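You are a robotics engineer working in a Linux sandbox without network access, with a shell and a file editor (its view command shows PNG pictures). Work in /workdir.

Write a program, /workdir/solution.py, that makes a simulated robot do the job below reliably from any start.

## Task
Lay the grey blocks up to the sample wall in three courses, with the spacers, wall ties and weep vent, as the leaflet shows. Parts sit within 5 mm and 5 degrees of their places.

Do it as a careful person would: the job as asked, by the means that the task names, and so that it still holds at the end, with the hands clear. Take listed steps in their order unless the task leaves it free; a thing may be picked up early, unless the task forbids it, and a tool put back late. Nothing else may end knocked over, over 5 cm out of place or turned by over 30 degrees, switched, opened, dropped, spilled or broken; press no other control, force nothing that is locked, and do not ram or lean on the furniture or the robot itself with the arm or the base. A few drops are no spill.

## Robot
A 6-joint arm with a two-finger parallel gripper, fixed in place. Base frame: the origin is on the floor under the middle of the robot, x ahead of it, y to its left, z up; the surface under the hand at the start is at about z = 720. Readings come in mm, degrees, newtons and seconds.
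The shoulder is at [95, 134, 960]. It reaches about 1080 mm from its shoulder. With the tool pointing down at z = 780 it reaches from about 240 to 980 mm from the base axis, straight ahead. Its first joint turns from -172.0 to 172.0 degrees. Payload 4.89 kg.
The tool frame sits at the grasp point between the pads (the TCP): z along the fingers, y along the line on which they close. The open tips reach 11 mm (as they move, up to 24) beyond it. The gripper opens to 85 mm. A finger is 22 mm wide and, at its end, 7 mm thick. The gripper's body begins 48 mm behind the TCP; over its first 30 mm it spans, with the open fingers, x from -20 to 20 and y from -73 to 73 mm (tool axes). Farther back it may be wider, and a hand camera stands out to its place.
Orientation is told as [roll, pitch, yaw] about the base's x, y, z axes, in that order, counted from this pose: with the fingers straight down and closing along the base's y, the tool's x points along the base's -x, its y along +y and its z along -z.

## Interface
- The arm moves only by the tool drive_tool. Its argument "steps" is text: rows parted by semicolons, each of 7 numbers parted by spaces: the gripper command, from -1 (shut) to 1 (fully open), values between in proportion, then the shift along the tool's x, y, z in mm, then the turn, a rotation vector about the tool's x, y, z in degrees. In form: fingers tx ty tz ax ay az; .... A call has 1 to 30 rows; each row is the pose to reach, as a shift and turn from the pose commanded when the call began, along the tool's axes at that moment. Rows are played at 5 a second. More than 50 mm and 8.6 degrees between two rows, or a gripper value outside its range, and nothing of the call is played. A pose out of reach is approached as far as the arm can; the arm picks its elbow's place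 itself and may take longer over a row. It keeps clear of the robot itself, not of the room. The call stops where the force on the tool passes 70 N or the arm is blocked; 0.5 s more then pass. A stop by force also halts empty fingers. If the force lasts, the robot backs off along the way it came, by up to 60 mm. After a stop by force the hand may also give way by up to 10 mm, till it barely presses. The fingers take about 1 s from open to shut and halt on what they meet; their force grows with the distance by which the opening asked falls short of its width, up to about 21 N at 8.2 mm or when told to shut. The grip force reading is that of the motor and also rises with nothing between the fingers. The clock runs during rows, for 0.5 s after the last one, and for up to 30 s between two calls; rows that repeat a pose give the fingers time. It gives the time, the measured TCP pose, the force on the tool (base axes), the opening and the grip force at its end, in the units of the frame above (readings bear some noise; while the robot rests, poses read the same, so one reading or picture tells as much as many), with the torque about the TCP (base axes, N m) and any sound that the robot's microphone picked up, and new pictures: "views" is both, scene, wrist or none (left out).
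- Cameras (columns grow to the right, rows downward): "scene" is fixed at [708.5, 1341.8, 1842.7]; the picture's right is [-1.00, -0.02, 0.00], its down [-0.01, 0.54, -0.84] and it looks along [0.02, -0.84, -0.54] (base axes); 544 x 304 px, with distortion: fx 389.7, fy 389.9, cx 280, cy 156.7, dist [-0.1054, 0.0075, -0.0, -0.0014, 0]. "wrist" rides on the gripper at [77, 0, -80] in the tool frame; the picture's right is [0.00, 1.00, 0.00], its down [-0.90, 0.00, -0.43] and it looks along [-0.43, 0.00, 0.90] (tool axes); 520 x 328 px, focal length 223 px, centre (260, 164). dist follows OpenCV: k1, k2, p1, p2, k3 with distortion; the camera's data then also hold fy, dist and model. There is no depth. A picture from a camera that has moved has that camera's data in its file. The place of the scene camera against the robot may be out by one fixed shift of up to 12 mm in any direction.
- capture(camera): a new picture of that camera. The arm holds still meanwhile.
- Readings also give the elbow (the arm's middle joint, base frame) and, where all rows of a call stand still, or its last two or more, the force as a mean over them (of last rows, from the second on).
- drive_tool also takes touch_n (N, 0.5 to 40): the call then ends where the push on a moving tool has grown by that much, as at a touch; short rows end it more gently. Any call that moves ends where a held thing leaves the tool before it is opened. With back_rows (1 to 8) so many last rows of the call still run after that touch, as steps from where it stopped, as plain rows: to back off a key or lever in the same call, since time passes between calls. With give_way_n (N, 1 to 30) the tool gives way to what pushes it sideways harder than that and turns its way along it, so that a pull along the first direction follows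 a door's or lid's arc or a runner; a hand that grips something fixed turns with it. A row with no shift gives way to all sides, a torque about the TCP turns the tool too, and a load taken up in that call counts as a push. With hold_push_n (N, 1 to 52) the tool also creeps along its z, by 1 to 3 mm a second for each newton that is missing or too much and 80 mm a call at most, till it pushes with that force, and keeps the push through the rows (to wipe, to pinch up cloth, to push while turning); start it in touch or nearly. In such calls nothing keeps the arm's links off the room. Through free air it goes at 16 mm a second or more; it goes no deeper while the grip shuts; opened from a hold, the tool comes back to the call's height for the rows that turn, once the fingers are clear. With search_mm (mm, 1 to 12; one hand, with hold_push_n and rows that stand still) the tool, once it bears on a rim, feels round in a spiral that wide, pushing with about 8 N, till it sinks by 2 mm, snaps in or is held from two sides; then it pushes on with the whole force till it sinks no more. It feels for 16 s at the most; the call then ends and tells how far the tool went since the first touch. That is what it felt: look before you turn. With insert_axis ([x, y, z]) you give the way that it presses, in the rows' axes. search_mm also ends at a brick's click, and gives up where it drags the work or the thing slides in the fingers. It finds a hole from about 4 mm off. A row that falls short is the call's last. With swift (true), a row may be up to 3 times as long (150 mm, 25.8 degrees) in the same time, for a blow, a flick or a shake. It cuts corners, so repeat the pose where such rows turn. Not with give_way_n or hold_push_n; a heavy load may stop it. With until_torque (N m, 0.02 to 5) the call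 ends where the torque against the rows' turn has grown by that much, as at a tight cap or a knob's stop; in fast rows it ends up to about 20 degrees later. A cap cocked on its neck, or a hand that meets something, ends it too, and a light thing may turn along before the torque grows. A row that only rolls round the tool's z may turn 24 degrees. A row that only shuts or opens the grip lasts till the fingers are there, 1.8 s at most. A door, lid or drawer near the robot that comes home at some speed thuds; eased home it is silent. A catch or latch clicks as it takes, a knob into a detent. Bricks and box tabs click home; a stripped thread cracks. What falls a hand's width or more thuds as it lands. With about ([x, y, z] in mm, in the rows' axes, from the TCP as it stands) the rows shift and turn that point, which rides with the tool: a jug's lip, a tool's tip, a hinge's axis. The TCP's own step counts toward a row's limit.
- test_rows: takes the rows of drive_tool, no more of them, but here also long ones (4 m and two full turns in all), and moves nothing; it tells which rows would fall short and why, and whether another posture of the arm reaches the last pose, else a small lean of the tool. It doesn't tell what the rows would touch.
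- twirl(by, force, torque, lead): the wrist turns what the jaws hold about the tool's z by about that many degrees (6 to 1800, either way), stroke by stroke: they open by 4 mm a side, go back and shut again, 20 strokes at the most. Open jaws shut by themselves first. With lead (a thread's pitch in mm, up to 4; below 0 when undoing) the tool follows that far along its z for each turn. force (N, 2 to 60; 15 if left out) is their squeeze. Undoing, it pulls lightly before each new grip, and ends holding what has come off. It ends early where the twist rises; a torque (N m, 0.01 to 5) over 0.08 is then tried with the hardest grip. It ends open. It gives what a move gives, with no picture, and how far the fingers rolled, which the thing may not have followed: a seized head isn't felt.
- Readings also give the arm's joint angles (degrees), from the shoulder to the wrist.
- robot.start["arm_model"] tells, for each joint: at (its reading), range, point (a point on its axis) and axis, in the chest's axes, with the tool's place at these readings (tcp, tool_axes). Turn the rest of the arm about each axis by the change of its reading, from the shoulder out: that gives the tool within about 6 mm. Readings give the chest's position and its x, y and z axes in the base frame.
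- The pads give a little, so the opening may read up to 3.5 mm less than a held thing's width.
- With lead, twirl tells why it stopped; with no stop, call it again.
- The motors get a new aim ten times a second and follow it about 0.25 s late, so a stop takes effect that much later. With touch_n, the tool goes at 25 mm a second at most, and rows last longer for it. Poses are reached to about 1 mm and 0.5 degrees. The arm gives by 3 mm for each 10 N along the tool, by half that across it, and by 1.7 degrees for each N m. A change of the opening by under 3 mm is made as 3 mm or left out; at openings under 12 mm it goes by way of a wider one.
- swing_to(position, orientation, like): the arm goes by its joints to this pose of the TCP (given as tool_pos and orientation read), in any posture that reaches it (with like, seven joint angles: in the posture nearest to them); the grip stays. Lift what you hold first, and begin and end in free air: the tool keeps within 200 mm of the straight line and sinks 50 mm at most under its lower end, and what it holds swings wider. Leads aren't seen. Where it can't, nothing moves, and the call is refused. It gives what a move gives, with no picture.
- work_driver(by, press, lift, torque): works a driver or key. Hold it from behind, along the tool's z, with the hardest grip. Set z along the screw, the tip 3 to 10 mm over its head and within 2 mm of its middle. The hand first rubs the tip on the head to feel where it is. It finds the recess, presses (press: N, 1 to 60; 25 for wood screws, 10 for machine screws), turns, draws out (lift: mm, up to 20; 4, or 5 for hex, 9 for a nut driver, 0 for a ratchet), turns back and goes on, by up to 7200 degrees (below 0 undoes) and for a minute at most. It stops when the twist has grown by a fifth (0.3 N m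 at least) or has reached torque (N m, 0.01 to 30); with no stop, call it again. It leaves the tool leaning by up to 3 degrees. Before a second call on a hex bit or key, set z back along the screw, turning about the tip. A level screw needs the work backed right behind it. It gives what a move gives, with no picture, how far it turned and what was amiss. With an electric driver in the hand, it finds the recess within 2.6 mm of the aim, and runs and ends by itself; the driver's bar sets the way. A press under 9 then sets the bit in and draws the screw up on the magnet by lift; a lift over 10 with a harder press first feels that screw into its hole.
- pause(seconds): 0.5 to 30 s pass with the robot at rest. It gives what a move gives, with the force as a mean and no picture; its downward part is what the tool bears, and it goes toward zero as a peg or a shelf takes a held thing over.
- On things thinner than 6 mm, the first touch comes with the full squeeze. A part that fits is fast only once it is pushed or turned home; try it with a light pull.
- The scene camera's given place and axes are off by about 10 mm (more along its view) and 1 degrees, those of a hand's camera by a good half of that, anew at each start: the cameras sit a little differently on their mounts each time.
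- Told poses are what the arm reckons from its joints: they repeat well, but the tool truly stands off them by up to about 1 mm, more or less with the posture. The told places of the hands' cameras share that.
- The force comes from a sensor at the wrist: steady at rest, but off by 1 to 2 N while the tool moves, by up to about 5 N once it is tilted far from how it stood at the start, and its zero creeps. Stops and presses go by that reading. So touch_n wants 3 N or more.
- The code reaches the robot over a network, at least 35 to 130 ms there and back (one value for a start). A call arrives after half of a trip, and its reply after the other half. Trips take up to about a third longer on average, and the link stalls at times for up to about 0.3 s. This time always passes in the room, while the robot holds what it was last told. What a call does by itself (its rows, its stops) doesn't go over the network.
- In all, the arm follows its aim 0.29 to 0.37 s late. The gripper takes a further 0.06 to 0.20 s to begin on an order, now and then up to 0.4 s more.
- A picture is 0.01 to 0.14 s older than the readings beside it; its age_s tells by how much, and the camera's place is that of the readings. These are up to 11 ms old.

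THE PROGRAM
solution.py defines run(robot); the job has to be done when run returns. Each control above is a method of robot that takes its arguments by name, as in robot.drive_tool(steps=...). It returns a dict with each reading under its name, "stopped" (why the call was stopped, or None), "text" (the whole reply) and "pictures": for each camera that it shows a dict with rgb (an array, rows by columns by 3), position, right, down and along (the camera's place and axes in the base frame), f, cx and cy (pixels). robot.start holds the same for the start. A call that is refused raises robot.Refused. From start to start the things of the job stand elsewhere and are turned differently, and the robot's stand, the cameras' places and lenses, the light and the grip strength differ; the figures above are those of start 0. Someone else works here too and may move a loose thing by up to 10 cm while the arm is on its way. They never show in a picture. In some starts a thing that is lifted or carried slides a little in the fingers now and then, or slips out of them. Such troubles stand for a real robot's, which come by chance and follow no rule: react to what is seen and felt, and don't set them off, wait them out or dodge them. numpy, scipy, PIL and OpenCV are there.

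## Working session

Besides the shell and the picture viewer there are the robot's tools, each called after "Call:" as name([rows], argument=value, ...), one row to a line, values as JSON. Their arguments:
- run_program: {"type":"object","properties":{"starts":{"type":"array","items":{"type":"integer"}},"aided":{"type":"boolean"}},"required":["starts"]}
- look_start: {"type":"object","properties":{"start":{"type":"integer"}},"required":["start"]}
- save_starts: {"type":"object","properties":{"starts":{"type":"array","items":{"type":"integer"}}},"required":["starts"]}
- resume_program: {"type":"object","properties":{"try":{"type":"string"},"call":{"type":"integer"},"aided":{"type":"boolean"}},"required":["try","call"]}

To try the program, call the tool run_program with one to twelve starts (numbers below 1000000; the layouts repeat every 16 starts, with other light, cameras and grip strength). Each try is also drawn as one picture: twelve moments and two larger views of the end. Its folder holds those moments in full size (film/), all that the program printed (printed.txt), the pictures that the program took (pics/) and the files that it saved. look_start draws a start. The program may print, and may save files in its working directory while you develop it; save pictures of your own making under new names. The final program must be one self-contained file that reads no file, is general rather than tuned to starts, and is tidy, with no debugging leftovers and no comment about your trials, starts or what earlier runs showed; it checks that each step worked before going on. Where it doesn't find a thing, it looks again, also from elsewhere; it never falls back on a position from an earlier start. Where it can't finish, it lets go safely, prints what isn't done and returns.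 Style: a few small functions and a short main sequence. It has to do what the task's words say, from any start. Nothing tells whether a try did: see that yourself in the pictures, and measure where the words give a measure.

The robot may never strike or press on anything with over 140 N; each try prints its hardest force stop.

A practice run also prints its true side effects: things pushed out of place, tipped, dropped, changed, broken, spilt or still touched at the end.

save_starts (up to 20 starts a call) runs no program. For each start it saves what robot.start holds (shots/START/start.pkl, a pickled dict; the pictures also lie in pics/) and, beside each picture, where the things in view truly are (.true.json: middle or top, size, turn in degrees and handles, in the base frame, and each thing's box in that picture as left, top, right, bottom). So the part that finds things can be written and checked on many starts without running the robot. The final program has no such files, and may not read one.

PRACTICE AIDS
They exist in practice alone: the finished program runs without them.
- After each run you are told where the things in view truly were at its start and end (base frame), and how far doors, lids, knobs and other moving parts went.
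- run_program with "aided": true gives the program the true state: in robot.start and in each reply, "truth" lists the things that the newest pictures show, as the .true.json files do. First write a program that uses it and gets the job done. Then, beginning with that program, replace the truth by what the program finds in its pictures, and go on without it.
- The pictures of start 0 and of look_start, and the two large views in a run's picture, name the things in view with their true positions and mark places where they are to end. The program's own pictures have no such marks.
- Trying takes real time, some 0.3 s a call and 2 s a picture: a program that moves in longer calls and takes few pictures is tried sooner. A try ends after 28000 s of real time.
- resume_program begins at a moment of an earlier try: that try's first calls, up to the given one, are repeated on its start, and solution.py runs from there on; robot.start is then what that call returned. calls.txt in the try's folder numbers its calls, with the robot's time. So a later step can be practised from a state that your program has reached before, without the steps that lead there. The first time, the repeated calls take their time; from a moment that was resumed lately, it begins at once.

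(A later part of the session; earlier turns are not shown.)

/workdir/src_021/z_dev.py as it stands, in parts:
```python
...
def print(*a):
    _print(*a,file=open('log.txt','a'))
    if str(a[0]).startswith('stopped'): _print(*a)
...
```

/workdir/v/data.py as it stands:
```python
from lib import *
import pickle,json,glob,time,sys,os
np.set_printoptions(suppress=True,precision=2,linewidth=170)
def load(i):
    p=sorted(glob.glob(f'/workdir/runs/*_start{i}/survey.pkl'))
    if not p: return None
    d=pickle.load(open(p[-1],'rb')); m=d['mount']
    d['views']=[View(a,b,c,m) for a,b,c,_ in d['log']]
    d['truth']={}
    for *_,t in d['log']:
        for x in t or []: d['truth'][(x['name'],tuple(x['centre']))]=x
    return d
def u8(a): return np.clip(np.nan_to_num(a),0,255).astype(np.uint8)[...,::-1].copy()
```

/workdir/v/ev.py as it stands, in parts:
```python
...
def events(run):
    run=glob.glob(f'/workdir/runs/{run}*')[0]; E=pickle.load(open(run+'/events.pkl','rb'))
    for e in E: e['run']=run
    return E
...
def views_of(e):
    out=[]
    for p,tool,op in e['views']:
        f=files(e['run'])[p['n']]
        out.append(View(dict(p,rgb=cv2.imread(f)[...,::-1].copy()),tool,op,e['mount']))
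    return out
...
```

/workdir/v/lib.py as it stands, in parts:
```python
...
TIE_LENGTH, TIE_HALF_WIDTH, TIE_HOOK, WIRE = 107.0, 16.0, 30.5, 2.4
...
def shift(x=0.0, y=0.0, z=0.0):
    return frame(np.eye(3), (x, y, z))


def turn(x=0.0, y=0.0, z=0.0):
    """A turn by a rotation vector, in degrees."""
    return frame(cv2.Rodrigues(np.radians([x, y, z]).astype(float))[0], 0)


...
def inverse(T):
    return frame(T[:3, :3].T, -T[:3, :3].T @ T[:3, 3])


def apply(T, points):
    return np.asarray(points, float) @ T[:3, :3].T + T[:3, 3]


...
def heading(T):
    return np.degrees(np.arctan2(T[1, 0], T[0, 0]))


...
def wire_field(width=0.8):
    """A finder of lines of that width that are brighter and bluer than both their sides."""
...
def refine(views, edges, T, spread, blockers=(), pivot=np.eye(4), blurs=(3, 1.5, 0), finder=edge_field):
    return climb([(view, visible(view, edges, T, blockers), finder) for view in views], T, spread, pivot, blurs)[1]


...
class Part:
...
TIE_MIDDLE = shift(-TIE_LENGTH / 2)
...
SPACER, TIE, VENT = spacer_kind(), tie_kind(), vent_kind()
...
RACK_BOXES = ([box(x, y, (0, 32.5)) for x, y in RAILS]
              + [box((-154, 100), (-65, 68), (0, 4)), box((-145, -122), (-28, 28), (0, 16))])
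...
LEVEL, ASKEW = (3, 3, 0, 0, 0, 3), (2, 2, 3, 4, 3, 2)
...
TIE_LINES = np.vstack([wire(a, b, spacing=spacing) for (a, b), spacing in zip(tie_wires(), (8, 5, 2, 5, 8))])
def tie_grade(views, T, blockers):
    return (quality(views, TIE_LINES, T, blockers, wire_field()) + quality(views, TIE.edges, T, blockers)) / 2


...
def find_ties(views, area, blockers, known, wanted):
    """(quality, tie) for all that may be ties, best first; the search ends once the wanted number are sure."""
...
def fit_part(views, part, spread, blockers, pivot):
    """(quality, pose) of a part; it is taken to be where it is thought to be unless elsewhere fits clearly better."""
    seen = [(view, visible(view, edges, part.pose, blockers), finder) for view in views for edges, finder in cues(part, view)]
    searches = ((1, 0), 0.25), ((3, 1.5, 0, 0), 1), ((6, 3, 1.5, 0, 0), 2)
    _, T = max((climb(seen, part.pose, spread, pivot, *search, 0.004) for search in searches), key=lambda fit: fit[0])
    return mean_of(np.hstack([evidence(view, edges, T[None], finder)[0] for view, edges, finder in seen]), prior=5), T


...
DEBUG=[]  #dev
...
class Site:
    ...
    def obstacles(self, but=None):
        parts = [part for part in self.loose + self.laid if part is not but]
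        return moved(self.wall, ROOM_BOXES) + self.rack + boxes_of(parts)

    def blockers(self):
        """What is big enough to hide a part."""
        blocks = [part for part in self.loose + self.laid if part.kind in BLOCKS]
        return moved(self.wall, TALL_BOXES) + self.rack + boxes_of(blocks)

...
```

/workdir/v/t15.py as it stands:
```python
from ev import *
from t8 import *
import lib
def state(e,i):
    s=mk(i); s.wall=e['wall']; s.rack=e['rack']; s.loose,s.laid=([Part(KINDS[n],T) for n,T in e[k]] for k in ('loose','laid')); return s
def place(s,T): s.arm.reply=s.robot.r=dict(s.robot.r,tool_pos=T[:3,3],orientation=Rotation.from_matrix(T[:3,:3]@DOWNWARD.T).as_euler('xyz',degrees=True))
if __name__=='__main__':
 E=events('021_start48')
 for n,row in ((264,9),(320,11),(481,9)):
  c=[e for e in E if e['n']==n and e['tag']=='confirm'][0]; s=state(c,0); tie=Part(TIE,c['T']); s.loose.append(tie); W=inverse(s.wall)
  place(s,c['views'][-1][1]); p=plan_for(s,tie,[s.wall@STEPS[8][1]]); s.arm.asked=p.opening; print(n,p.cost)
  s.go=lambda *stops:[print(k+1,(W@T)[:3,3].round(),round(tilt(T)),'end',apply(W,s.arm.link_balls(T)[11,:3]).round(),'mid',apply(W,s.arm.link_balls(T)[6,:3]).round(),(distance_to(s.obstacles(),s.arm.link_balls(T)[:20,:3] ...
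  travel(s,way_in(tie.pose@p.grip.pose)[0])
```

Call:
run_program(starts=[48,50,51,58])

```text
start 48: the program ran to its end; ended at 1340 s after 635 calls; force stops 0; side effects: none; picture: runs/026_start48/film.png
truly, at the start (base frame, mm): slim block middle [863.0, 158.0, 748.0], turned -138.0 degrees; slim block middle [344.0, -306.0, 748.0], turned -131.0 degrees; joint spacer middle [760.0, -39.0, 739.0], turned -144.0 degrees; joint spacer middle [726.0, 66.0, 739.0], turned -127.0 degrees; joint spacer middle [638.0, 0.0, 739.0], turned -152.0 degrees; joint spacer middle [661.0, -105.0, 739.0], turned -27.0 degrees; slim half block middle [358.0, -472.0, 748.0], turned -145.0 degrees; slim block middle [919.0, 71.0, 748.0], turned -131.0 degrees; slim half block middle [631.0, -659.0, 748.0], turned -52.0 degrees; joint spacer middle [557.0, -119.0, 739.0], turned 19.0 degrees; joint spacer middle [492.0, -289.0, 739.0], turned -48.0 degrees; joint spacer middle [444.0, -202.0, 739.0], turned -43.0 degrees; joint spacer middle [582.0, -229.0, 739.0], turned -107.0 degrees; slim block middle [984.0, -14.0, 748.0], turned -131.0 degrees; slim block middle [1089.0, -138.0, 748.0], turned -135.0 degrees; wall tie middle [539.0, -739.0, 723.0], turned -74.0 degrees
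truly, at the end (base frame, mm): slim block middle [578.0, -306.0, 756.0], turned -135.0 degrees; joint spacer middle [543.0, -342.0, 790.0], turned -173.0 degrees; joint spacer middle [638.0, 0.0, 739.0], turned -152.0 degrees; joint spacer middle [759.0, -126.0, 790.0], turned -26.0 degrees; slim half block middle [758.0, -126.0, 823.0], turned -136.0 degrees; slim block middle [650.0, -234.0, 823.0], turned -135.0 degrees; slim half block middle [591.0, -529.0, 758.0], turned -65.0 degrees; joint spacer middle [509.0, -134.0, 739.0], turned 20.0 degrees; joint spacer middle [615.0, -269.0, 790.0], turned -49.0 degrees; joint spacer middle [374.0, -253.0, 739.0], turned -44.0 degrees; joint spacer middle [213.0, -432.0, 739.0], turned -151.0 degrees; slim block middle [724.0, -161.0, 756.0], turned -135.0 degrees; slim block middle [1026.0, -98.0, 748.0], turned -139.0 degrees; wall tie middle [609.0, -335.0, 773.0], turned -135.0 degrees; wall tie middle [752.0, -190.0, 773.0], turned -134.0 degrees; wall tie middle [576.0, -484.0, 723.0], turned 45.0 degrees
stopped: the half block could not be laid; not laid: half block, spacer, spacer, spacer, spacer, tie, block, block

start 50: the program ran to its end; ended at 835 s after 441 calls; force stops 0; side effects: none; picture: runs/026_start50/film.png
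truly, at the start (base frame, mm): slim block middle [767.0, 103.0, 748.0], turned -126.0 degrees; slim block middle [188.0, -488.0, 748.0], turned -132.0 degrees; joint spacer middle [764.0, -86.0, 739.0], turned 118.0 degrees; joint spacer middle [596.0, -212.0, 739.0], turned 53.0 degrees; joint spacer middle [654.0, -88.0, 739.0], turned -129.0 degrees; joint spacer middle [353.0, -285.0, 739.0], turned -178.0 degrees; slim half block middle [325.0, -534.0, 748.0], turned -117.0 degrees; slim block middle [867.0, 17.0, 748.0], turned -133.0 degrees; slim half block middle [238.0, -629.0, 748.0], turned -106.0 degrees; joint spacer middle [468.0, -154.0, 739.0], turned 5.0 degrees; joint spacer middle [494.0, -314.0, 739.0], turned -14.0 degrees; joint spacer middle [286.0, -356.0, 739.0], turned -147.0 degrees; joint spacer middle [403.0, -357.0, 739.0], turned -51.0 degrees; slim block middle [922.0, -64.0, 748.0], turned -135.0 degrees; slim block middle [1007.0, -184.0, 748.0], turned -134.0 degrees; wall tie middle [459.0, -475.0, 733.0], turned 159.0 degrees
truly, at the end (base frame, mm): slim block middle [580.0, -304.0, 823.0], turned -135.0 degrees; slim block middle [507.0, -377.0, 756.0], turned -135.0 degrees; joint spacer middle [471.0, -411.0, 857.0], turned -173.0 degrees; joint spacer middle [543.0, -341.0, 857.0], turned -179.0 degrees; slim half block middle [688.0, -196.0, 823.0], turned -135.0 degrees; slim block middle [651.0, -232.0, 890.0], turned -135.0 degrees; slim half block middle [473.0, -411.0, 823.0], turned -135.0 degrees; slim block middle [653.0, -231.0, 756.0], turned -135.0 degrees; slim block middle [507.0, -377.0, 890.0], turned -136.0 degrees; wall tie middle [681.0, -261.0, 773.0], turned -135.0 degrees; wall tie middle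 [537.0, -405.0, 773.0], turned -135.0 degrees; wall tie middle [609.0, -333.0, 840.0], turned -135.0 degrees; weep vent middle [583.0, -309.0, 760.0], turned -135.0 degrees; leaflet middle [814.0, -539.0, 973.0], turned -135.0 degrees

start 51: the program ran to its end; ended at 1469 s after 720 calls; force stops 0; side effects: sw tie2 is still touched; picture: runs/026_start51/film.png
truly, at the start (base frame, mm): slim block middle [850.0, 192.0, 748.0], turned -131.0 degrees; slim block middle [309.0, -331.0, 748.0], turned -135.0 degrees; joint spacer middle [679.0, 60.0, 739.0], turned -31.0 degrees; joint spacer middle [734.0, 0.0, 739.0], turned 130.0 degrees; joint spacer middle [647.0, -27.0, 739.0], turned -168.0 degrees; joint spacer middle [580.0, -113.0, 739.0], turned -120.0 degrees; slim half block middle [388.0, -374.0, 748.0], turned 59.0 degrees; slim block middle [932.0, 126.0, 748.0], turned -122.0 degrees; slim half block middle [308.0, -491.0, 748.0], turned 63.0 degrees; joint spacer middle [562.0, -224.0, 739.0], turned 151.0 degrees; joint spacer middle [648.0, -161.0, 739.0], turned -90.0 degrees; joint spacer middle [429.0, -223.0, 739.0], turned 96.0 degrees; joint spacer middle [498.0, -339.0, 739.0], turned 172.0 degrees; slim block middle [981.0, 18.0, 748.0], turned 38.0 degrees; slim block middle [1116.0, -151.0, 748.0], turned 162.0 degrees; wall tie middle [455.0, -568.0, 740.0], turned -135.0 degrees
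truly, at the end (base frame, mm): slim block middle [686.0, -198.0, 823.0], turned -135.0 degrees; slim block middle [309.0, -331.0, 748.0], turned -135.0 degrees; joint spacer middle [650.0, -235.0, 857.0], turned -78.0 degrees; joint spacer middle [578.0, -305.0, 857.0], turned 86.0 degrees; joint spacer middle [795.0, -90.0, 857.0], turned -168.0 degrees; joint spacer middle [722.0, -162.0, 857.0], turned -120.0 degrees; slim half block middle [578.0, -306.0, 823.0], turned 45.0 degrees; slim block middle [613.0, -271.0, 756.0], turned -135.0 degrees; slim half block middle [793.0, -90.0, 823.0], turned 45.0 degrees; slim block middle [759.0, -125.0, 756.0], turned 45.0 degrees; slim block middle [1019.0, -76.0, 748.0], turned 162.0 degrees; wall tie middle [643.0, -300.0, 773.0], turned -135.0 degrees; wall tie middle [788.0, -156.0, 773.0], turned -135.0 degrees; wall tie middle [707.0, -224.0, 954.0], turned -128.0 degrees; leaflet middle [936.0, -442.0, 973.0], turned -138.0 degrees
stopped: the tie could not be laid; not laid: tie, block, block

start 58: the program ran to its end; ended at 960 s after 483 calls; force stops 0; side effects: none; picture: runs/026_start58/film.png
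truly, at the start (base frame, mm): slim block middle [601.0, 81.0, 748.0], turned -124.0 degrees; slim block middle [12.0, -528.0, 748.0], turned -139.0 degrees; joint spacer middle [508.0, -56.0, 739.0], turned -133.0 degrees; joint spacer middle [622.0, -226.0, 739.0], turned -31.0 degrees; joint spacer middle [569.0, -152.0, 739.0], turned -158.0 degrees; joint spacer middle [150.0, -404.0, 739.0], turned 139.0 degrees; slim half block middle [163.0, -563.0, 748.0], turned -155.0 degrees; slim block middle [676.0, -15.0, 748.0], turned -132.0 degrees; slim half block middle [58.0, -636.0, 748.0], turned 91.0 degrees; joint spacer middle [386.0, -234.0, 739.0], turned 136.0 degrees; joint spacer middle [308.0, -324.0, 739.0], turned 45.0 degrees; joint spacer middle [214.0, -463.0, 739.0], turned 142.0 degrees; slim block middle [760.0, -86.0, 748.0], turned -136.0 degrees; slim block middle [789.0, -202.0, 748.0], turned 59.0 degrees; wall tie middle [313.0, -516.0, 726.0], turned 122.0 degrees; wall tie middle [172.0, -709.0, 740.0], turned -135.0 degrees
truly, at the end (base frame, mm): slim block middle [403.0, -340.0, 823.0], turned -135.0 degrees; slim block middle [332.0, -410.0, 890.0], turned -135.0 degrees; joint spacer middle [296.0, -447.0, 857.0], turned -80.0 degrees; slim half block middle [512.0, -232.0, 823.0], turned -135.0 degrees; slim block middle [476.0, -267.0, 890.0], turned -135.0 degrees; slim half block middle [295.0, -446.0, 823.0], turned 45.0 degrees; joint spacer middle [366.0, -375.0, 857.0], turned -59.0 degrees; slim block middle [331.0, -411.0, 756.0], turned -135.0 degrees; slim block middle [476.0, -266.0, 756.0], turned 44.0 degrees; wall tie middle [361.0, -440.0, 773.0], turned -135.0 degrees; wall tie middle [504.0, -296.0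, 773.0], turned -135.0 degrees; wall tie middle [432.0, -369.0, 840.0], turned -136.0 degrees; leaflet middle [652.0, -584.0, 973.0], turned -136.0 degrees
```

```bash
cd /workdir; python3 v/lg.py 026 60 | cut -c1-170 | awk 'NR<75'
```

```text
== 026_start48 stopped: the
   [44 t87] tie near tie q0.45 at 246.6 95.3 30.6 | 1.2 -14.0 -82.0 d 0.0 0.0 0.0 0.0 0.0 0.0
   [44] survey B(-427,-126), B(-378,244), B(-405,-25), B(268,-1
   [44 t87] plan set aside spacer [ 46. -52.   0.] cost 7.5 open 76 tilt 0 to [ 450. -170.    0.]
   [76 t147] plan slide block [-378.  244.    0.] cost 14.9 open 85 tilt 20 to [-360.  160.    0.]
   86 confirm block q0.54 at -360.5 170.3 0.0 | 0.0 0.0 -3.8 d -0.5 10.3 0.0 0.0 0.0 -3.5
   116 confirm vent q0.35 at 289.7 100.6 3.9 | 0.4 -0.1 90.2 d 1.2 0.1 0.0 -0.0 -0.0 -0.0
   [123 t234] down stoppe[-0.3  0.1 -5.6]
   125 held vent q0.39 at -0.5 5.4 14.0 | 0.1 -0.5 89.7 d -0.8 0.4 0.4 0.1 -0.5 -0.4
   137 held spacer q0.22 at -152.9 0.7 84.9 | -0.1 -0.1 134.9 d 0.6 0.1 0.3 -0.1 -0.1 0.0
   154 held spacer q0.24 at -51.8 1.7 84.8 | 0.6 0.5 135.3 d 1.0 -0.0 0.1 0.8 0.1 0.0
   [202 t394] plan lay tie [248.  21.  31.] cost 13.9 open 63 tilt 20 to [-102.   95.   68.]
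   211 held tie q0.31 at -102.8 95.7 119.0 | 2.1 -1.1 89.4 d -0.2 0.7 -0.3 2.2 -1.0 -0.3
   [225 t452] plan lay tie [395. 301.  31.] cost 14.6 open 63 tilt 21 to [102.  95.  68.]
   234 held tie q0.28 at 100.9 92.3 121.0 | 1.2 -0.1 90.1 d -1.1 0.8 0.3 1.3 -0.0 0.1
   looking again: stopped in row 7: the held thing left the tool; the commanded pose is now the measured one
   [278 t581] tie near tie q0.47 at 246.6 95.7 30.5 | 1.0 -14.1 -81.9 d 0.0 0.0 0.0 0.0 0.0 0.0
   [278] survey B(-427,-125), B(-405,-26), B(-361,171), H(316,2
   [295 t614] plan slide half block [316. 287.   0.] cost 16.4 open 85 tilt 23 to [330. 250.   0.]
   309 confirm half block q0.38 at 375.9 -38.5 0.0 | 0.0 0.0 169.9 d -0.1 -0.1 0.0 0.0 0.0 -0.0
   looking again: stopped in row 7: the held thing left the tool; the commanded pose is now the measured one
   [357] survey B(-427,-126), B(-361,171), s(-156,-173), s(450,
   [363 t771] is_laid half block q0.07 at 151.2 -0.3 76.0 | 0.1 0.2 -0.1 d -1.2 -0.3 1.4 0.1 0.2 -0.1
   looking again: no half block is to be seen
   [383] survey B(-427,-126), B(-361,170), s(-156,-173), s(450,
   [389 t820] is_laid half block q0.07 at 150.8 -0.5 75.2 | -0.1 -0.3 0.0 d -1.6 -0.5 0.5 -0.1 -0.3 0.0
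   [389 t820] plan set aside spacer [ -15. -146.    0.] cost 4.2 open 76 tilt 0 to [ -30. -170.    0.]
   [404 t848] plan set aside spacer [ 124. -169.    0.] cost 4.2 open 76 tilt 0 to [  90. -170.    0.]
   406 confirm spacer q0.01 at 122.6 -168.1 0.0 | 0.0 0.0 134.8 d 1.5 0.9 0.0 0.0 0.0 0.0
   looking again: the spacer is not where it was
   [428] survey B(-427,-125), B(-361,171), s(209,-182), s(-157,
   [434 t927] is_laid half block q0.07 at 150.8 -0.2 74.8 | 0.2 -0.3 0.1 d -1.6 -0.2 0.1 0.2 -0.3 0.1
   looking again: no half block is to be seen
   [454] survey B(-427,-126), B(-361,171), s(-156,-173), s(209,
   [460 t978] is_laid half block q0.07 at 151.0 -0.2 75.2 | 0.0 -0.2 -0.1 d -1.4 -0.2 0.6 0.0 -0.2 -0.1
   looking again: the tie cannot be taken where it lies
   [488] survey B(-427,-126), B(-361,171), s(209,-182), s(-156,
   [494 t1067] is_laid half block q0.08 at 150.9 0.2 76.1 | 0.2 0.1 -0.1 d -1.5 0.2 1.4 0.2 0.1 -0.1
   looking again: no half block is to be seen
   [514] survey B(-427,-126), B(-361,171), s(209,-182), s(-156,
   [520 t1117] is_laid half block q0.06 at 151.5 -0.6 76.0 | 0.0 0.1 0.2 d -0.9 -0.6 1.3 0.0 0.1 0.2
   looking again: the tie cannot be taken where it lies
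   [546 t1182] tie near tie q0.56 at 98.9 138.0 1.9 | -109.4 49.1 75.9 d 0.0 0.0 0.0 0.0 0.0 0.0
   [546] survey B(-427,-126), B(-361,171), s(-156,-173), s(209,
   [552 t1194] is_laid half block q0.07 at 150.2 -0.2 74.5 | -0.1 0.2 -1.2 d -2.2 -0.2 -0.1 -0.1 0.2 -1.2
   looking again: the tie cannot be taken where it lies
   [572] survey B(-427,-126), B(-361,170), s(209,-182), s(-157,
   [578 t1240] is_laid half block q0.06 at 150.9 0.0 74.4 | 0.0 0.0 -0.2 d -1.5 0.0 -0.2 0.0 0.0 -0.2
   looking again: the tie cannot be taken where it lies
   [598] survey B(-427,-126), B(-361,171), s(209,-182), s(-156,
   [604 t1286] plan set aside spacer [ -29. -171.    0.] cost 4.2 open 76 tilt 0 to [  30. -170.    0.]
   [619 t1312] plan set aside spacer [  30. -170.    0.] cost 4.0 open 76 tilt 0 to [  30. -170.    0.]
   stopped: the half block could not be laid; not laid: half block, spacer, spacer, spacer, spacer, tie, block, block
   min q {'spacer': 0.01, 'block': 0.43, 'vent': 0.35, 'tie': 0.28, 'half block': 0.38}
== 026_start50 [440 t833] c
   [38] survey B(-431,-24), B(-412,72), B(-420,-155), B(-387,21
   [44 t87] plan set aside tie [255.  57.  30.] cost 5.1 open 63 tilt 2 to [-108. -170.   32.]
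   [59 t117] plan set aside spacer [-76. -54.   0.] cost 6.2 open 76 tilt 0 to [  60. -170.    0.]
   [74 t148] plan set aside spacer [ 68. -54.   0.] cost 6.6 open 76 tilt 0 to [ -90. -110.    0.]
   98 held block q0.51 at -101.8 -0.8 63.9 | -0.0 -0.5 0.1 d 0.4 -0.6 -6.0 0.1 -0.5 -0.1
   [244 t462] plan lay tie [348. 197.  31.] cost 17.2 open 31 tilt 15 to [102.  95.  68.]
   [386 t719] plan lay tie [491. 138.  47.] cost 16.0 open 63 tilt 11 to [  0.  95. 134.]
   432 held block q0.56 at 100.1 1.1 172.0 | 0.2 2.4 0.6 d -2.2 -0.4 -3.4 -0.0 2.2 0.6
   min q {'tie': 0.41, 'spacer': 0.29, 'block': 0.48, 'vent': 0.46, 'half block': 0.47}
== 026_start51 drawing back
   [38] survey B(-361,55), B(-403,-56), B(-391,-161), B(361,-17
   [38 t58] plan set aside spacer [  1. -54.   0.] cost 6.7 open 76 tilt 0 to [ 120. -140.    0.]
   [71 t122] plan slide block [-337.  270.    0.] cost 13.3 open 82 tilt 21 to [-330.  160.    0.]
   81 confirm block q0.55 at -327.8 163.0 0.0 | 0.0 0.0 116.6 d 1.7 -3.4 0.0 0.0 0.0 -0.8
   looking again: stopped in row 7: the held thing left the tool; the commanded pose is now the measured one
   [111] survey B(-403,-56), B(-392,-161), B(361,-173), B(-322,
   [147 t257] down stoppe[-0.  -0.3 -5.8]
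   227 confirm tie q0.61 at 424.8 151.8 35.4 | -0.1 -0.3 89.9 d -0.2 -1.4 -3.3 -1.1 1.2 -0.7
   236 held tie q0.29 at -101.0 93.7 116.9 | -1.8 2.1 90.0 d -0.6 -0.7 -1.4 -1.8 1.9 0.2
```

```bash
cd /workdir && python3 v/lg.py 026 60 | cut -c1-170 | awk 'NR>=75' | head -70
```

```text
   276 held block q0.52 at 0.9 0.6 102.5 | -0.1 -0.2 -0.3 d 0.7 -0.4 -5.4 -0.0 -0.3 -0.2
   293 held half block q0.47 at -152.3 -0.5 102.2 | 0.1 -0.6 -0.4 d 0.3 -0.0 -4.5 0.1 -0.6 -0.2
   394 confirm tie q0.55 at 494.5 54.6 35.2 | 0.6 0.3 -90.2 d 0.7 -1.4 3.2 -1.0 0.4 0.2
   405 held tie q0.25 at 0.5 96.3 187.4 | -1.6 0.3 90.4 d 2.0 -0.7 -0.3 -1.7 0.6 0.4
   [408 t734] down stoppe[ -0.4   7.1 -29.3]
   410 held tie q0.19 at 0.8 93.6 164.1 | -1.1 0.8 90.5 d -1.6 -0.2 -0.3 -1.2 1.1 0.5
   412 held tie q0.19 at -0.6 95.3 173.8 | -0.9 4.2 90.9 d 0.7 0.3 -4.3 -1.2 3.6 0.9
   [415 t762] down stoppe[ -0.    7.1 -24.4]
   417 held tie q0.03 at -7.1 73.9 125.7 | 7.5 48.8 107.2 d -20.7 6.7 -33.9 -0.1 49.1 13.0
   419 held tie q0.03 at 6.6 102.0 203.4 | 1.1 -25.6 83.0 d 8.0 -6.2 23.9 -0.6 -25.5 -6.6
   [422 t791] down stoppe[  0.2   3.6 -11.8]
   424 held tie q0.08 at -7.5 78.1 124.8 | 6.1 46.0 105.1 d -16.4 5.4 -21.6 -0.3 46.1 12.3
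   [436 t846] down stoppe[  0.    6.2 -21.5]
   438 held tie q0.02 at 5.0 106.3 178.5 | -0.2 -24.4 83.9 d 9.7 -5.3 21.8 -1.4 -24.3 -6.0
   440 held tie q0.03 at 7.7 104.0 194.7 | 0.5 -27.4 82.8 d 9.8 -6.3 16.1 -1.6 -27.5 -6.8
   [443 t873] down stoppe[  0.2   5.5 -21.6]
   445 held tie q0.03 at 6.8 99.1 181.2 | 0.0 -29.7 82.3 d 6.5 -6.4 24.6 -2.0 -29.6 -7.5
   447 held tie q0.04 at 6.6 102.9 195.7 | -1.4 -32.0 82.3 d 7.9 -6.6 16.8 -3.6 -31.8 -7.9
   [450 t901] down stoppe[  0.    2.6 -11.8]
   452 held tie q0.08 at -8.3 77.6 123.5 | 6.5 46.7 105.9 d -17.1 5.7 -22.8 -0.4 47.1 12.3
   454 held tie q0.03 at 6.1 97.3 205.8 | -1.0 -36.0 81.9 d 2.8 -6.1 26.9 -3.5 -35.8 -8.2
   [457 t928] down stoppe[ -0.3   5.3 -20.9]
   459 held tie q0.04 at 8.4 103.1 177.0 | -1.0 -28.2 83.3 d 8.1 -5.1 21.1 -2.6 -28.2 -6.8
   461 held tie q0.03 at -6.9 80.3 156.6 | 4.6 34.3 101.1 d -13.3 6.8 -22.5 1.1 34.6 9.3
   looking again: the tie does not go into its place
   464 held tie q0.19 at -0.6 71.6 219.7 | 15.8 48.1 113.3 d -22.5 10.5 -31.7 5.0 50.0 15.1
   466 held tie q0.07 at 35.4 -177.7 127.2 | 4.4 -56.0 -13.2 d 1.6 -7.9 25.2 -3.5 -40.8 -9.4
   [492] survey B(-322,149), B(361,-173), tie(-51,-174,t84)
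   498 confirm tie q0.33 at -49.5 -176.9 42.9 | 87.3 -15.2 -175.1 d -0.8 1.8 -3.1 -7.1 2.9 3.0
   [498 t1038] plan lay tie [ -49. -177.   43.] cost 21.8 open 31 tilt 31 to [  0.  95. 134.]
   500 confirm tie q0.11 at -49.8 -177.0 45.2 | 87.3 -17.3 -175.0 d 1.0 2.1 0.0 -0.0 -0.0 2.1
   looking again: the tie is not where it was
   [520] survey B(361,-173), B(-322,149), tie(-53,-174,t84)
   526 confirm tie q0.34 at -53.7 -176.6 33.1 | 87.5 -8.5 -175.4 d 0.8 -2.9 -2.3 -7.3 2.7 2.0
   [526 t1089] plan lay tie [ -54. -177.   33.] cost 22.0 open 31 tilt 29 to [  0.  95. 134.]
   528 confirm tie q0.21 at -50.6 -176.2 27.0 | 87.5 -5.7 -175.6 d -4.0 -5.7 -0.0 -0.0 -0.0 -2.8
   looking again: the tie is not where it was
   [548] survey B(-322,149), B(361,-173), tie(-52,-174,t85)
   554 confirm tie q0.35 at -48.8 -176.7 34.8 | 88.0 -9.1 -175.4 d -3.5 -3.2 -2.5 -6.6 2.3 1.3
   [554 t1146] plan lay tie [ -49. -177.   35.] cost 25.6 open 31 tilt 29 to [  0.  95. 134.]
   556 confirm tie q0.3 at -46.6 -176.0 20.6 | 88.0 -0.8 -175.7 d -4.5 -13.7 0.0 -0.0 -0.0 -8.3
   looking again: the tie is not where it was
   [576] survey B(-322,149), B(361,-173), tie(-55,-176,t85)
   582 confirm tie q0.26 at -54.6 -174.9 18.0 | 86.0 24.9 -178.4 d -0.9 0.6 1.5 -7.7 -3.7 0.7
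   looking again: the tie is not where it was
   [602] survey B(361,-173), B(-322,149), tie(-53,-174,t84)
   608 confirm tie q0.36 at -53.3 -176.3 32.1 | 87.3 -8.3 -175.6 d 0.3 -3.5 -1.9 -7.7 2.4 0.6
   [608 t1247] plan lay tie [ -53. -176.   32.] cost 26.0 open 31 tilt 28 to [  0.  95. 134.]
   610 confirm tie q0.22 at -50.4 -175.9 26.1 | 87.3 -5.6 -175.7 d -3.8 -5.6 -0.0 0.0 -0.0 -2.6
   looking again: the tie is not where it was
   [630] survey B(-322,149), B(361,-173), tie(-52,-174,t85)
   636 confirm tie q0.3 at -50.9 -176.6 43.3 | 84.5 -7.9 -175.7 d -0.8 3.0 -2.5 -9.8 1.4 3.5
   [636 t1307] plan lay tie [ -51. -177.   43.] cost 24.2 open 31 tilt 26 to [  0.  95. 134.]
   638 confirm tie q0.15 at -47.8 -177.1 50.6 | 84.6 -6.3 -175.8 d -2.0 7.6 0.0 -0.0 0.0 -1.6
   looking again: the tie is not where it was
   [658] survey B(-322,149), B(361,-173), tie(-52,-175,t85)
   664 confirm tie q0.3 at -49.6 -174.7 28.7 | 83.5 2.5 -176.9 d -2.5 -0.2 0.2 -11.2 -0.4 2.0
   [664 t1358] plan lay tie [ -50. -175.   29.] cost 21.0 open 31 tilt 24 to [  0.  95. 134.]
   666 confirm tie q0.26 at -45.1 -174.1 25.7 | 83.5 1.8 -176.8 d -4.5 -3.2 0.0 0.0 0.0 0.7
   looking again: the tie is not where it was
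   [686] survey B(361,-173), B(-322,149), tie(-48,-175,t84)
   692 confirm tie q0.45 at -47.8 -174.8 19.7 | 88.4 -1.5 -175.9 d -0.6 -6.1 0.7 -7.2 1.7 -2.4
   [692 t1413] plan lay tie [ -48. -175.   20.] cost 25.5 open 31 tilt 28 to [  0.  95. 134.]
   701 held tie q0.18 at 2.4 101.5 189.9 | -5.1 0.9 89.2 d 6.7 -1.4 2.5 -5.3 0.9 -0.7
   [704 t1445] down stopp[ -0.3 -20.9 -12.6]
   706 held tie q0.36 at -3.4 99.5 160.9 | 1.1 -6.2 101.6 d 4.2 3.6 1.0 1.9 -5.7 11.8
   708 held tie q0.26 at 3.4 84.8 163.1 | 3.7 0.1 89.5 d -8.7 -1.9 -11.3 3.3 -0.3 -1.7
   looking again: the tie has slid too far in the fingers
   looking again: the arm fell short
   looking again: the arm fell short
```

View /workdir/runs/026_start48/film.png

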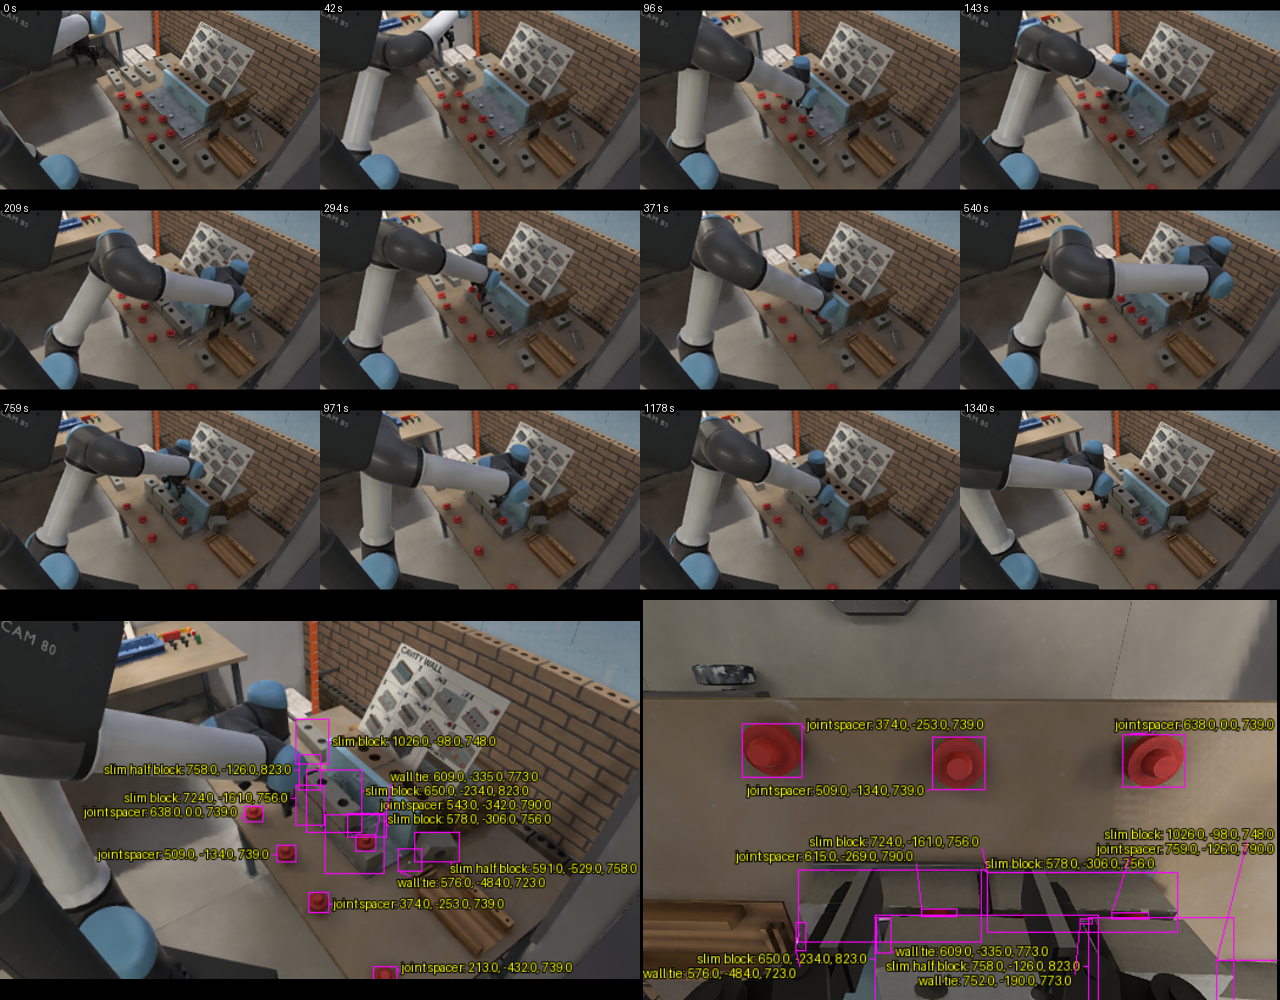

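```bash
cd /workdir && grep -n "^\[3[89][0-9]\|^\[40[0-9]\|^\[41[0-9]" runs/026_start51/log.txt | cut -c1-200; cd v && python3 ev.py 026_start51 1.45 2 None 396 399 405 410 412 417 2>&1 | tail -1
```

```text
146:[380 t666] held spacer q0.36 at 152.9 0.1 152.2 | -0.1 -0.7 90.1 d 0.3 -0.8 0.4 -0.2 -0.3 0.0
147:[383 t671] down stopped in row 3: the force on the tool changed by as much a [-0.3  0.  -2.4]
148:[385 t672] held spacer q0.38 at 152.2 -0.1 120.3 | 0.2 0.0 90.1 d -0.1 0.4 0.2 0.2 -0.0 -0.0
149:[388 t675] confirm spacer q0.41 at 152.0 -0.2 118.1 | 0.0 0.0 90.0 d -0.2 0.4 0.3 0.0 0.0 0.0
150:[394 t689] confirm tie q0.55 at 494.5 54.6 35.2 | 0.6 0.3 -90.2 d 0.7 -1.4 3.2 -1.0 0.4 0.2
151:[394 t689] plan lay tie [495.  55.  35.] cost 7.9 open 63 tilt 16 to [  0.  95. 134.]
152:[397 t702] confirm tie q0.58 at 494.9 57.2 35.2 | 0.6 0.3 -89.7 d -2.5 0.3 -0.0 -0.0 0.0 0.5
153:[400 t706] confirm tie q0.44 at 495.2 57.6 35.2 | 0.6 0.2 -89.4 d -0.5 0.4 0.0 -0.0 0.0 0.3
154:[401 t708] shut 36.3 of 37
155:[405 t719] held tie q0.25 at 0.5 96.3 187.4 | -1.6 0.3 90.4 d 2.0 -0.7 -0.3 -1.7 0.6 0.4
156:[408 t734] down stopped in row 1: the force on the tool changed by as much a [ -0.4   7.1 -29.3]
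157:[410 t736] held tie q0.19 at 0.8 93.6 164.1 | -1.1 0.8 90.5 d -1.6 -0.2 -0.3 -1.2 1.1 0.5
158:[412 t748] held tie q0.19 at -0.6 95.3 173.8 | -0.9 4.2 90.9 d 0.7 0.3 -4.3 -1.2 3.6 0.9
159:[415 t762] down stopped in row 2: the force on the tool changed by as much a [ -0.    7.1 -24.4]
160:[417 t764] held tie q0.03 at -7.1 73.9 125.7 | 7.5 48.8 107.2 d -20.7 6.7 -33.9 -0.1 49.1 13.0
161:[419 t776] held tie q0.03 at 6.6 102.0 203.4 | 1.1 -25.6 83.0 d 8.0 -6.2 23.9 -0.6 -25.5 -6.6
IndexError: list index out of range
```

```bash
cd /workdir/v && python3 ev.py 026_start51 1.45 2 None 400 405 410 412 417 419 2>&1 | tail -1
```

```text
(no output)
```

View /workdir/v/a.png

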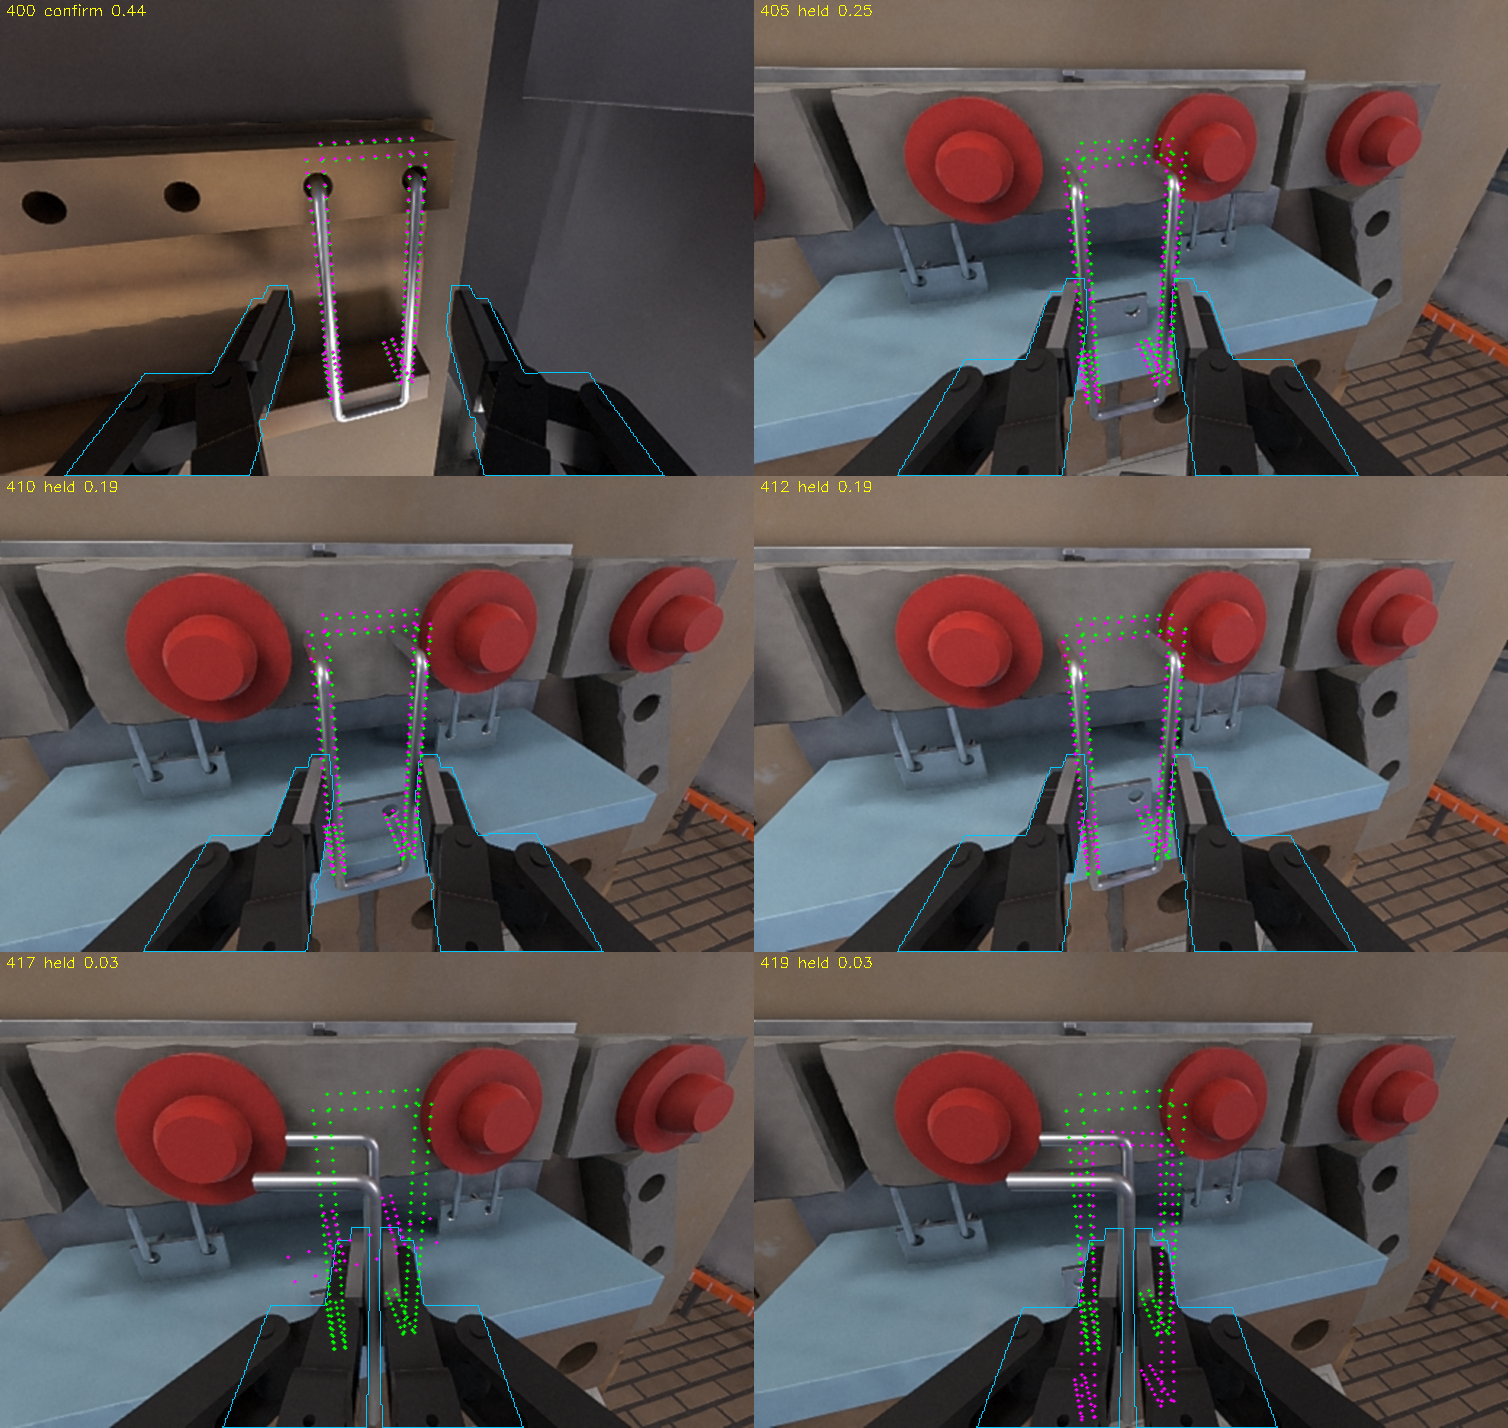

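```bash
cd /workdir/v && cat > t29.py <<'EOF'
from t15 import *
FLIP=TIE_MIDDLE@turn(z=180)@inverse(TIE_MIDDLE)
E=events('026_start51')
for e in E:
    if e['tag']=='survey' and e['n']<200:
        s=state(e,3); V=views_of(e); W=inverse(s.wall); rack=s.rack[0][0]@inverse(RACK_BOXES[0][0])
        print(e['n'],[(apply(W,p.pose[:3,3]).round(),round(heading(W@p.pose)),round(tie_grade(V,p.pose,s.blockers()),2)) for p in s.loose if p.kind is TIE])
        for x in (-69.8,0,69.8):
            T=rack@shift(x,51.4,32.5+WIRE)@turn(z=90); U=refine(V,TIE_LINES,T,(2,2,1,1,1,1),s.blockers(),TIE_MIDDLE,(1.5,0),wire_field())
            print('  slot',apply(W,T[:3,3]).round(),round(tie_grade(V,T,s.blockers()),2),apply(W,U[:3,3]).round(),round(tie_grade(V,U,s.blockers()),2))
        DEBUG.clear(); s.loose=[p for p in s.loose if p.kind is not TIE]; find_ties(V,(s.wall,(-590,590),(-260,440)),s.blockers(),s.laid+s.loose,3); print([(float(g),apply(W,T[:3,3]).round()) for g,T in DEBUG])
e=[e for e in E if e['n']==394 and e['tag']=='confirm'][0]; s=state(e,3); V=views_of(e)
for T in (e['T'],e['T']@FLIP,e['T']@FLIP@shift(-7)):
    g,U=fit_part(V,Part(TIE,T),ASKEW,s.obstacles(),TIE.middle); print(g,apply(W,U[:3,3]))
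EOF
OMP_NUM_THREADS=1 python3 t29.py
```

```text
38 [(array([425., 152.,  36.]), 90, np.float64(0.59)), (array([495., 152.,  35.]), 90, np.float64(0.54)), (array([278., 288.,  31.]), 180, np.float64(0.54))]
  slot [355. 153.  35.] -0.13 [344. 149.  33.] -0.02
  slot [425. 153.  35.] 0.54 [425. 152.  36.] 0.59
  slot [495. 153.  35.] 0.47 [495. 152.  35.] 0.54
[(0.54, array([495., 152.,  35.])), (0.59, array([425., 152.,  36.])), (0.54, array([278., 288.,  31.]))]
111 [(array([423., 152.,  39.]), 91, np.float64(0.59)), (array([277., 289.,  30.]), 179, np.float64(0.57)), (array([496.,  55.,  32.]), -90, np.float64(0.48))]
  slot [355. 153.  35.] -0.11 [343. 149.  37.] -0.03
  slot [425. 153.  35.] 0.53 [424. 152.  39.] 0.59
  slot [495. 153.  35.] 0.5 [493. 152.  38.] 0.57
[(0.48, array([496.,  55.,  32.])), (0.59, array([423., 152.,  39.])), (0.57, array([493., 152.,  38.])), (0.57, array([277., 289.,  30.]))]
0.5498983360003512 [494.55  54.63  35.34]
0.49626286993908 [494.89 162.59  35.67]
0.607723822801008 [494.82 152.25  35.64]
```

```bash
cd /workdir && for d in runs/018_* runs/021_* runs/026_*; do awk -v d=$(basename $d) '/plan /{p=$0} /left the tool|slipped out|not where it was|not in the fingers/{split(p,a," "); print d, a[1], a[4],a[5],a[6], "::", substr($0,15,50)}' $d/log.txt; done | grep -v "tie is not where" | cut -c1-130; python3 v/lg.py 026_start58 30 | cut -c1-150
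```

```text
018_start32 [38 set aside spacer ::  the spacer is not where it was
018_start36 [337 lay tie [526. ::  stopped in row 18: the held thing left the tool; 
018_start42 [76 lay block [ ::  the block is not in the fingers
018_start42 [102 lay block [ ::  the block is not in the fingers
021_start50 [80 set aside spacer ::  stopped in row 6: the held thing left the tool; t
021_start50 [273 lay tie [349. ::  stopped in row 6: the held thing left the tool; t
021_start51 [54 lay block [-361. ::  stopped in row 7: the held thing left the tool; t
021_start51 [101 slide block [-337. ::  the block is not where it was
021_start51 [318 lay half block ::  stopped in row 7: the held thing left the tool; t
021_start52 [273 lay half block ::  stopped in row 7: the held thing left the tool; t
021_start59 [167 lay spacer [-28. ::  the spacer is not where it was
021_start63 [53 set aside spacer ::  stopped in row 7: the held thing left the tool; t
026_start48 [242 lay block [-405. ::  stopped in row 7: the held thing left the tool; t
026_start48 [324 lay half block ::  stopped in row 7: the held thing left the tool; t
026_start48 [404 set aside spacer ::  the spacer is not where it was
026_start51 [81 lay block [-328. ::  stopped in row 7: the held thing left the tool; t
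== 026_start58 [482 t958] c
   [42 t84] tie near tie q0.41 at 549.3 225.2 20.7 | 91.3 -0.6 82.5 d 0.0 0.0 0.0 0.0 0.0 0.0
   [42] survey B(-438,-158), B(-4
   [48 t95] plan set aside tie [238.  50.  31.] cost 11.1 open 63 tilt 6 to [-108. -140.   32.]
   [115 t209] down stoppe[-0.1  0.2 -5.7]
   203 held tie q0.33 at -101.4 96.3 118.5 | 0.2 -0.6 90.0 d 0.4 0.3 -0.8 0.1 -0.5 0.3
   357 confirm tie q0.33 at 551.6 225.4 19.9 | 89.9 -0.3 81.6 d 0.5 -0.7 2.3 -1.4 -0.9 -0.3
   [357 t694] plan set aside tie [552. 225.  20.] cost 27.5 open 14 tilt 30 to [ 35. -95.  18.]
   366 held tie q0.16 at 35.3 -93.4 87.6 | 88.0 -0.8 90.6 d 1.6 0.4 1.1 -1.8 0.7 1.0
   [392] survey B(-422,-37), B(41
   [398 t803] plan lay tie [ 39. -95.  20.] cost 21.3 open 31 tilt 44 to [  0.  95. 134.]
   403 confirm tie q0.03 at 39.4 -92.7 20.4 | 89.4 0.1 88.9 d 1.6 0.9 0.0 -0.0 0.0 -0.0
   looking again: the tie is not where it was
   [425] survey B(-422,-37), B(41
   [431 t868] plan lay tie [ -24. -100.   19.] cost 26.2 open 31 tilt 49 to [  0.  95. 134.]
   448 confirm tie q0.61 at 3.2 93.8 134.5 | 0.0 0.0 89.0 d -0.9 -3.2 0.3 0.0 0.0 -1.0
   min q {'tie': 0.03, 'block': 0.45, 'vent': 0.47, 'spacer': 0.26, 'half block': 0.47}
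```

```bash
cd /workdir && for d in runs/018_* runs/021_* runs/026_*; do awk -v d=$(basename $d) '/plan /{if(on)print d,p,"downs",n,r; on=0; r=""; p=$1" "$4" "$5" "$6" cost "$(NF-9)$(NF-8)$(NF-7); n=0} /shut .* of 5$/{on=1} on&&/down /{n++} on&&/looking again/{r=r substr($0,15,30)} END{if(on)print d,p,"downs",n,r}' $d/log.txt; done | cut -c1-150; grep -n "^\[39[0-9]\|^\[40[0-9]\|^\[43[0-9]\|^\[44[0-9]" runs/026_start58/log.txt | cut -c1-150; tail -12 runs/026_start51/log.txt | cut -c1-200
```

```text
018_start32 [379 lay tie [247. cost 23.9open14 downs 7  the tie does not go into its 
018_start36 [382 lay tie [ cost 21.7open31 downs 1 
018_start38 [195 lay tie [442. cost cost17.1open downs 1 
021_start50 [273 lay tie [349. cost cost17.2open downs 0  stopped in row 6: the held th
026_start50 [244 lay tie [348. cost cost17.2open downs 1 
026_start51 [692 lay tie [ cost 25.5open31 downs 1  the tie has slid too far in t the arm fell short the arm fell short the arm fell short
026_start58 [357 set aside tie cost 27.5open14 downs 1 
026_start58 [431 lay tie [ cost 26.2open31 downs 1 
148:[392 t781] survey block(-422,-37), block(411,-143), tie(39,-95,t89)
149:[398 t803] confirm tie q0.57 at 39.4 -94.6 19.6 | 89.4 0.1 88.9 d 0.6 -0.6 0.2 -0.6 0.1 -0.3
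150:[398 t803] plan lay tie [ 39. -95.  20.] cost 21.3 open 31 tilt 44 to [  0.  95. 134.]
151:[400 t809] confirm tie q0.46 at 39.4 -94.3 19.6 | 89.4 0.1 88.9 d 0.3 -0.0 0.0 0.0 -0.0 -0.0
152:[403 t814] confirm tie q0.03 at 39.4 -92.7 20.4 | 89.4 0.1 88.9 d 1.6 0.9 0.0 -0.0 0.0 -0.0
155:[431 t868] confirm tie q0.53 at -24.1 -100.0 19.2 | 89.7 -0.2 60.0 d 0.5 0.3 0.9 0.0 -0.3 0.1
156:[431 t868] plan lay tie [ -24. -100.   19.] cost 26.2 open 31 tilt 49 to [  0.  95. 134.]
157:[433 t876] confirm tie q0.54 at -24.2 -100.2 19.6 | 89.7 0.1 60.0 d -0.2 0.4 -0.0 0.0 0.0 -0.3
158:[436 t880] confirm tie q0.40 at -24.1 -100.1 18.7 | 89.7 0.4 60.0 d 0.1 -0.9 0.0 0.0 0.0 -0.3
159:[437 t883] shut 6.5 of 5
160:[440 t890] held tie q0.43 at -2.1 95.0 189.3 | -1.2 -0.9 91.5 d 0.3 1.9 2.8 -1.3 -1.1 1.3
161:[443 t896] down stopped in row 3: the force on the tool changed by as much a [ 0.4 -1.8 -1.8]
162:[445 t897] held tie q0.49 at 3.0 94.2 135.6 | -0.6 -0.8 90.0 d -0.8 -2.9 -1.3 -0.4 -0.9 -0.1
163:[448 t901] confirm tie q0.61 at 3.2 93.8 134.5 | 0.0 0.0 89.0 d -0.9 -3.2 0.3 0.0 0.0 -1.0
164:[448 t901] plan lay block [-422.  -37.    0.] cost 0.2 open 82 tilt 0 to [-102.    0.  141.]
[701 t1433] held tie q0.18 at 2.4 101.5 189.9 | -5.1 0.9 89.2 d 6.7 -1.4 2.5 -5.3 0.9 -0.7
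[704 t1445] down stopped in row 2: the force on the tool changed by as much a [ -0.3 -20.9 -12.6]
[706 t1446] held tie q0.36 at -3.4 99.5 160.9 | 1.1 -6.2 101.6 d 4.2 3.6 1.0 1.9 -5.7 11.8
[708 t1448] held tie q0.26 at 3.4 84.8 163.1 | 3.7 0.1 89.5 d -8.7 -1.9 -11.3 3.3 -0.3 -1.7
looking again: the tie has slid too far in the fingers
looking again: the arm fell short
looking again: the arm fell short
looking again: the arm fell short
stopped: the tie could not be laid; not laid: tie, block, block
drawing back: the arm fell short
drawing back: the arm fell short
drawing back: the arm fell short
```

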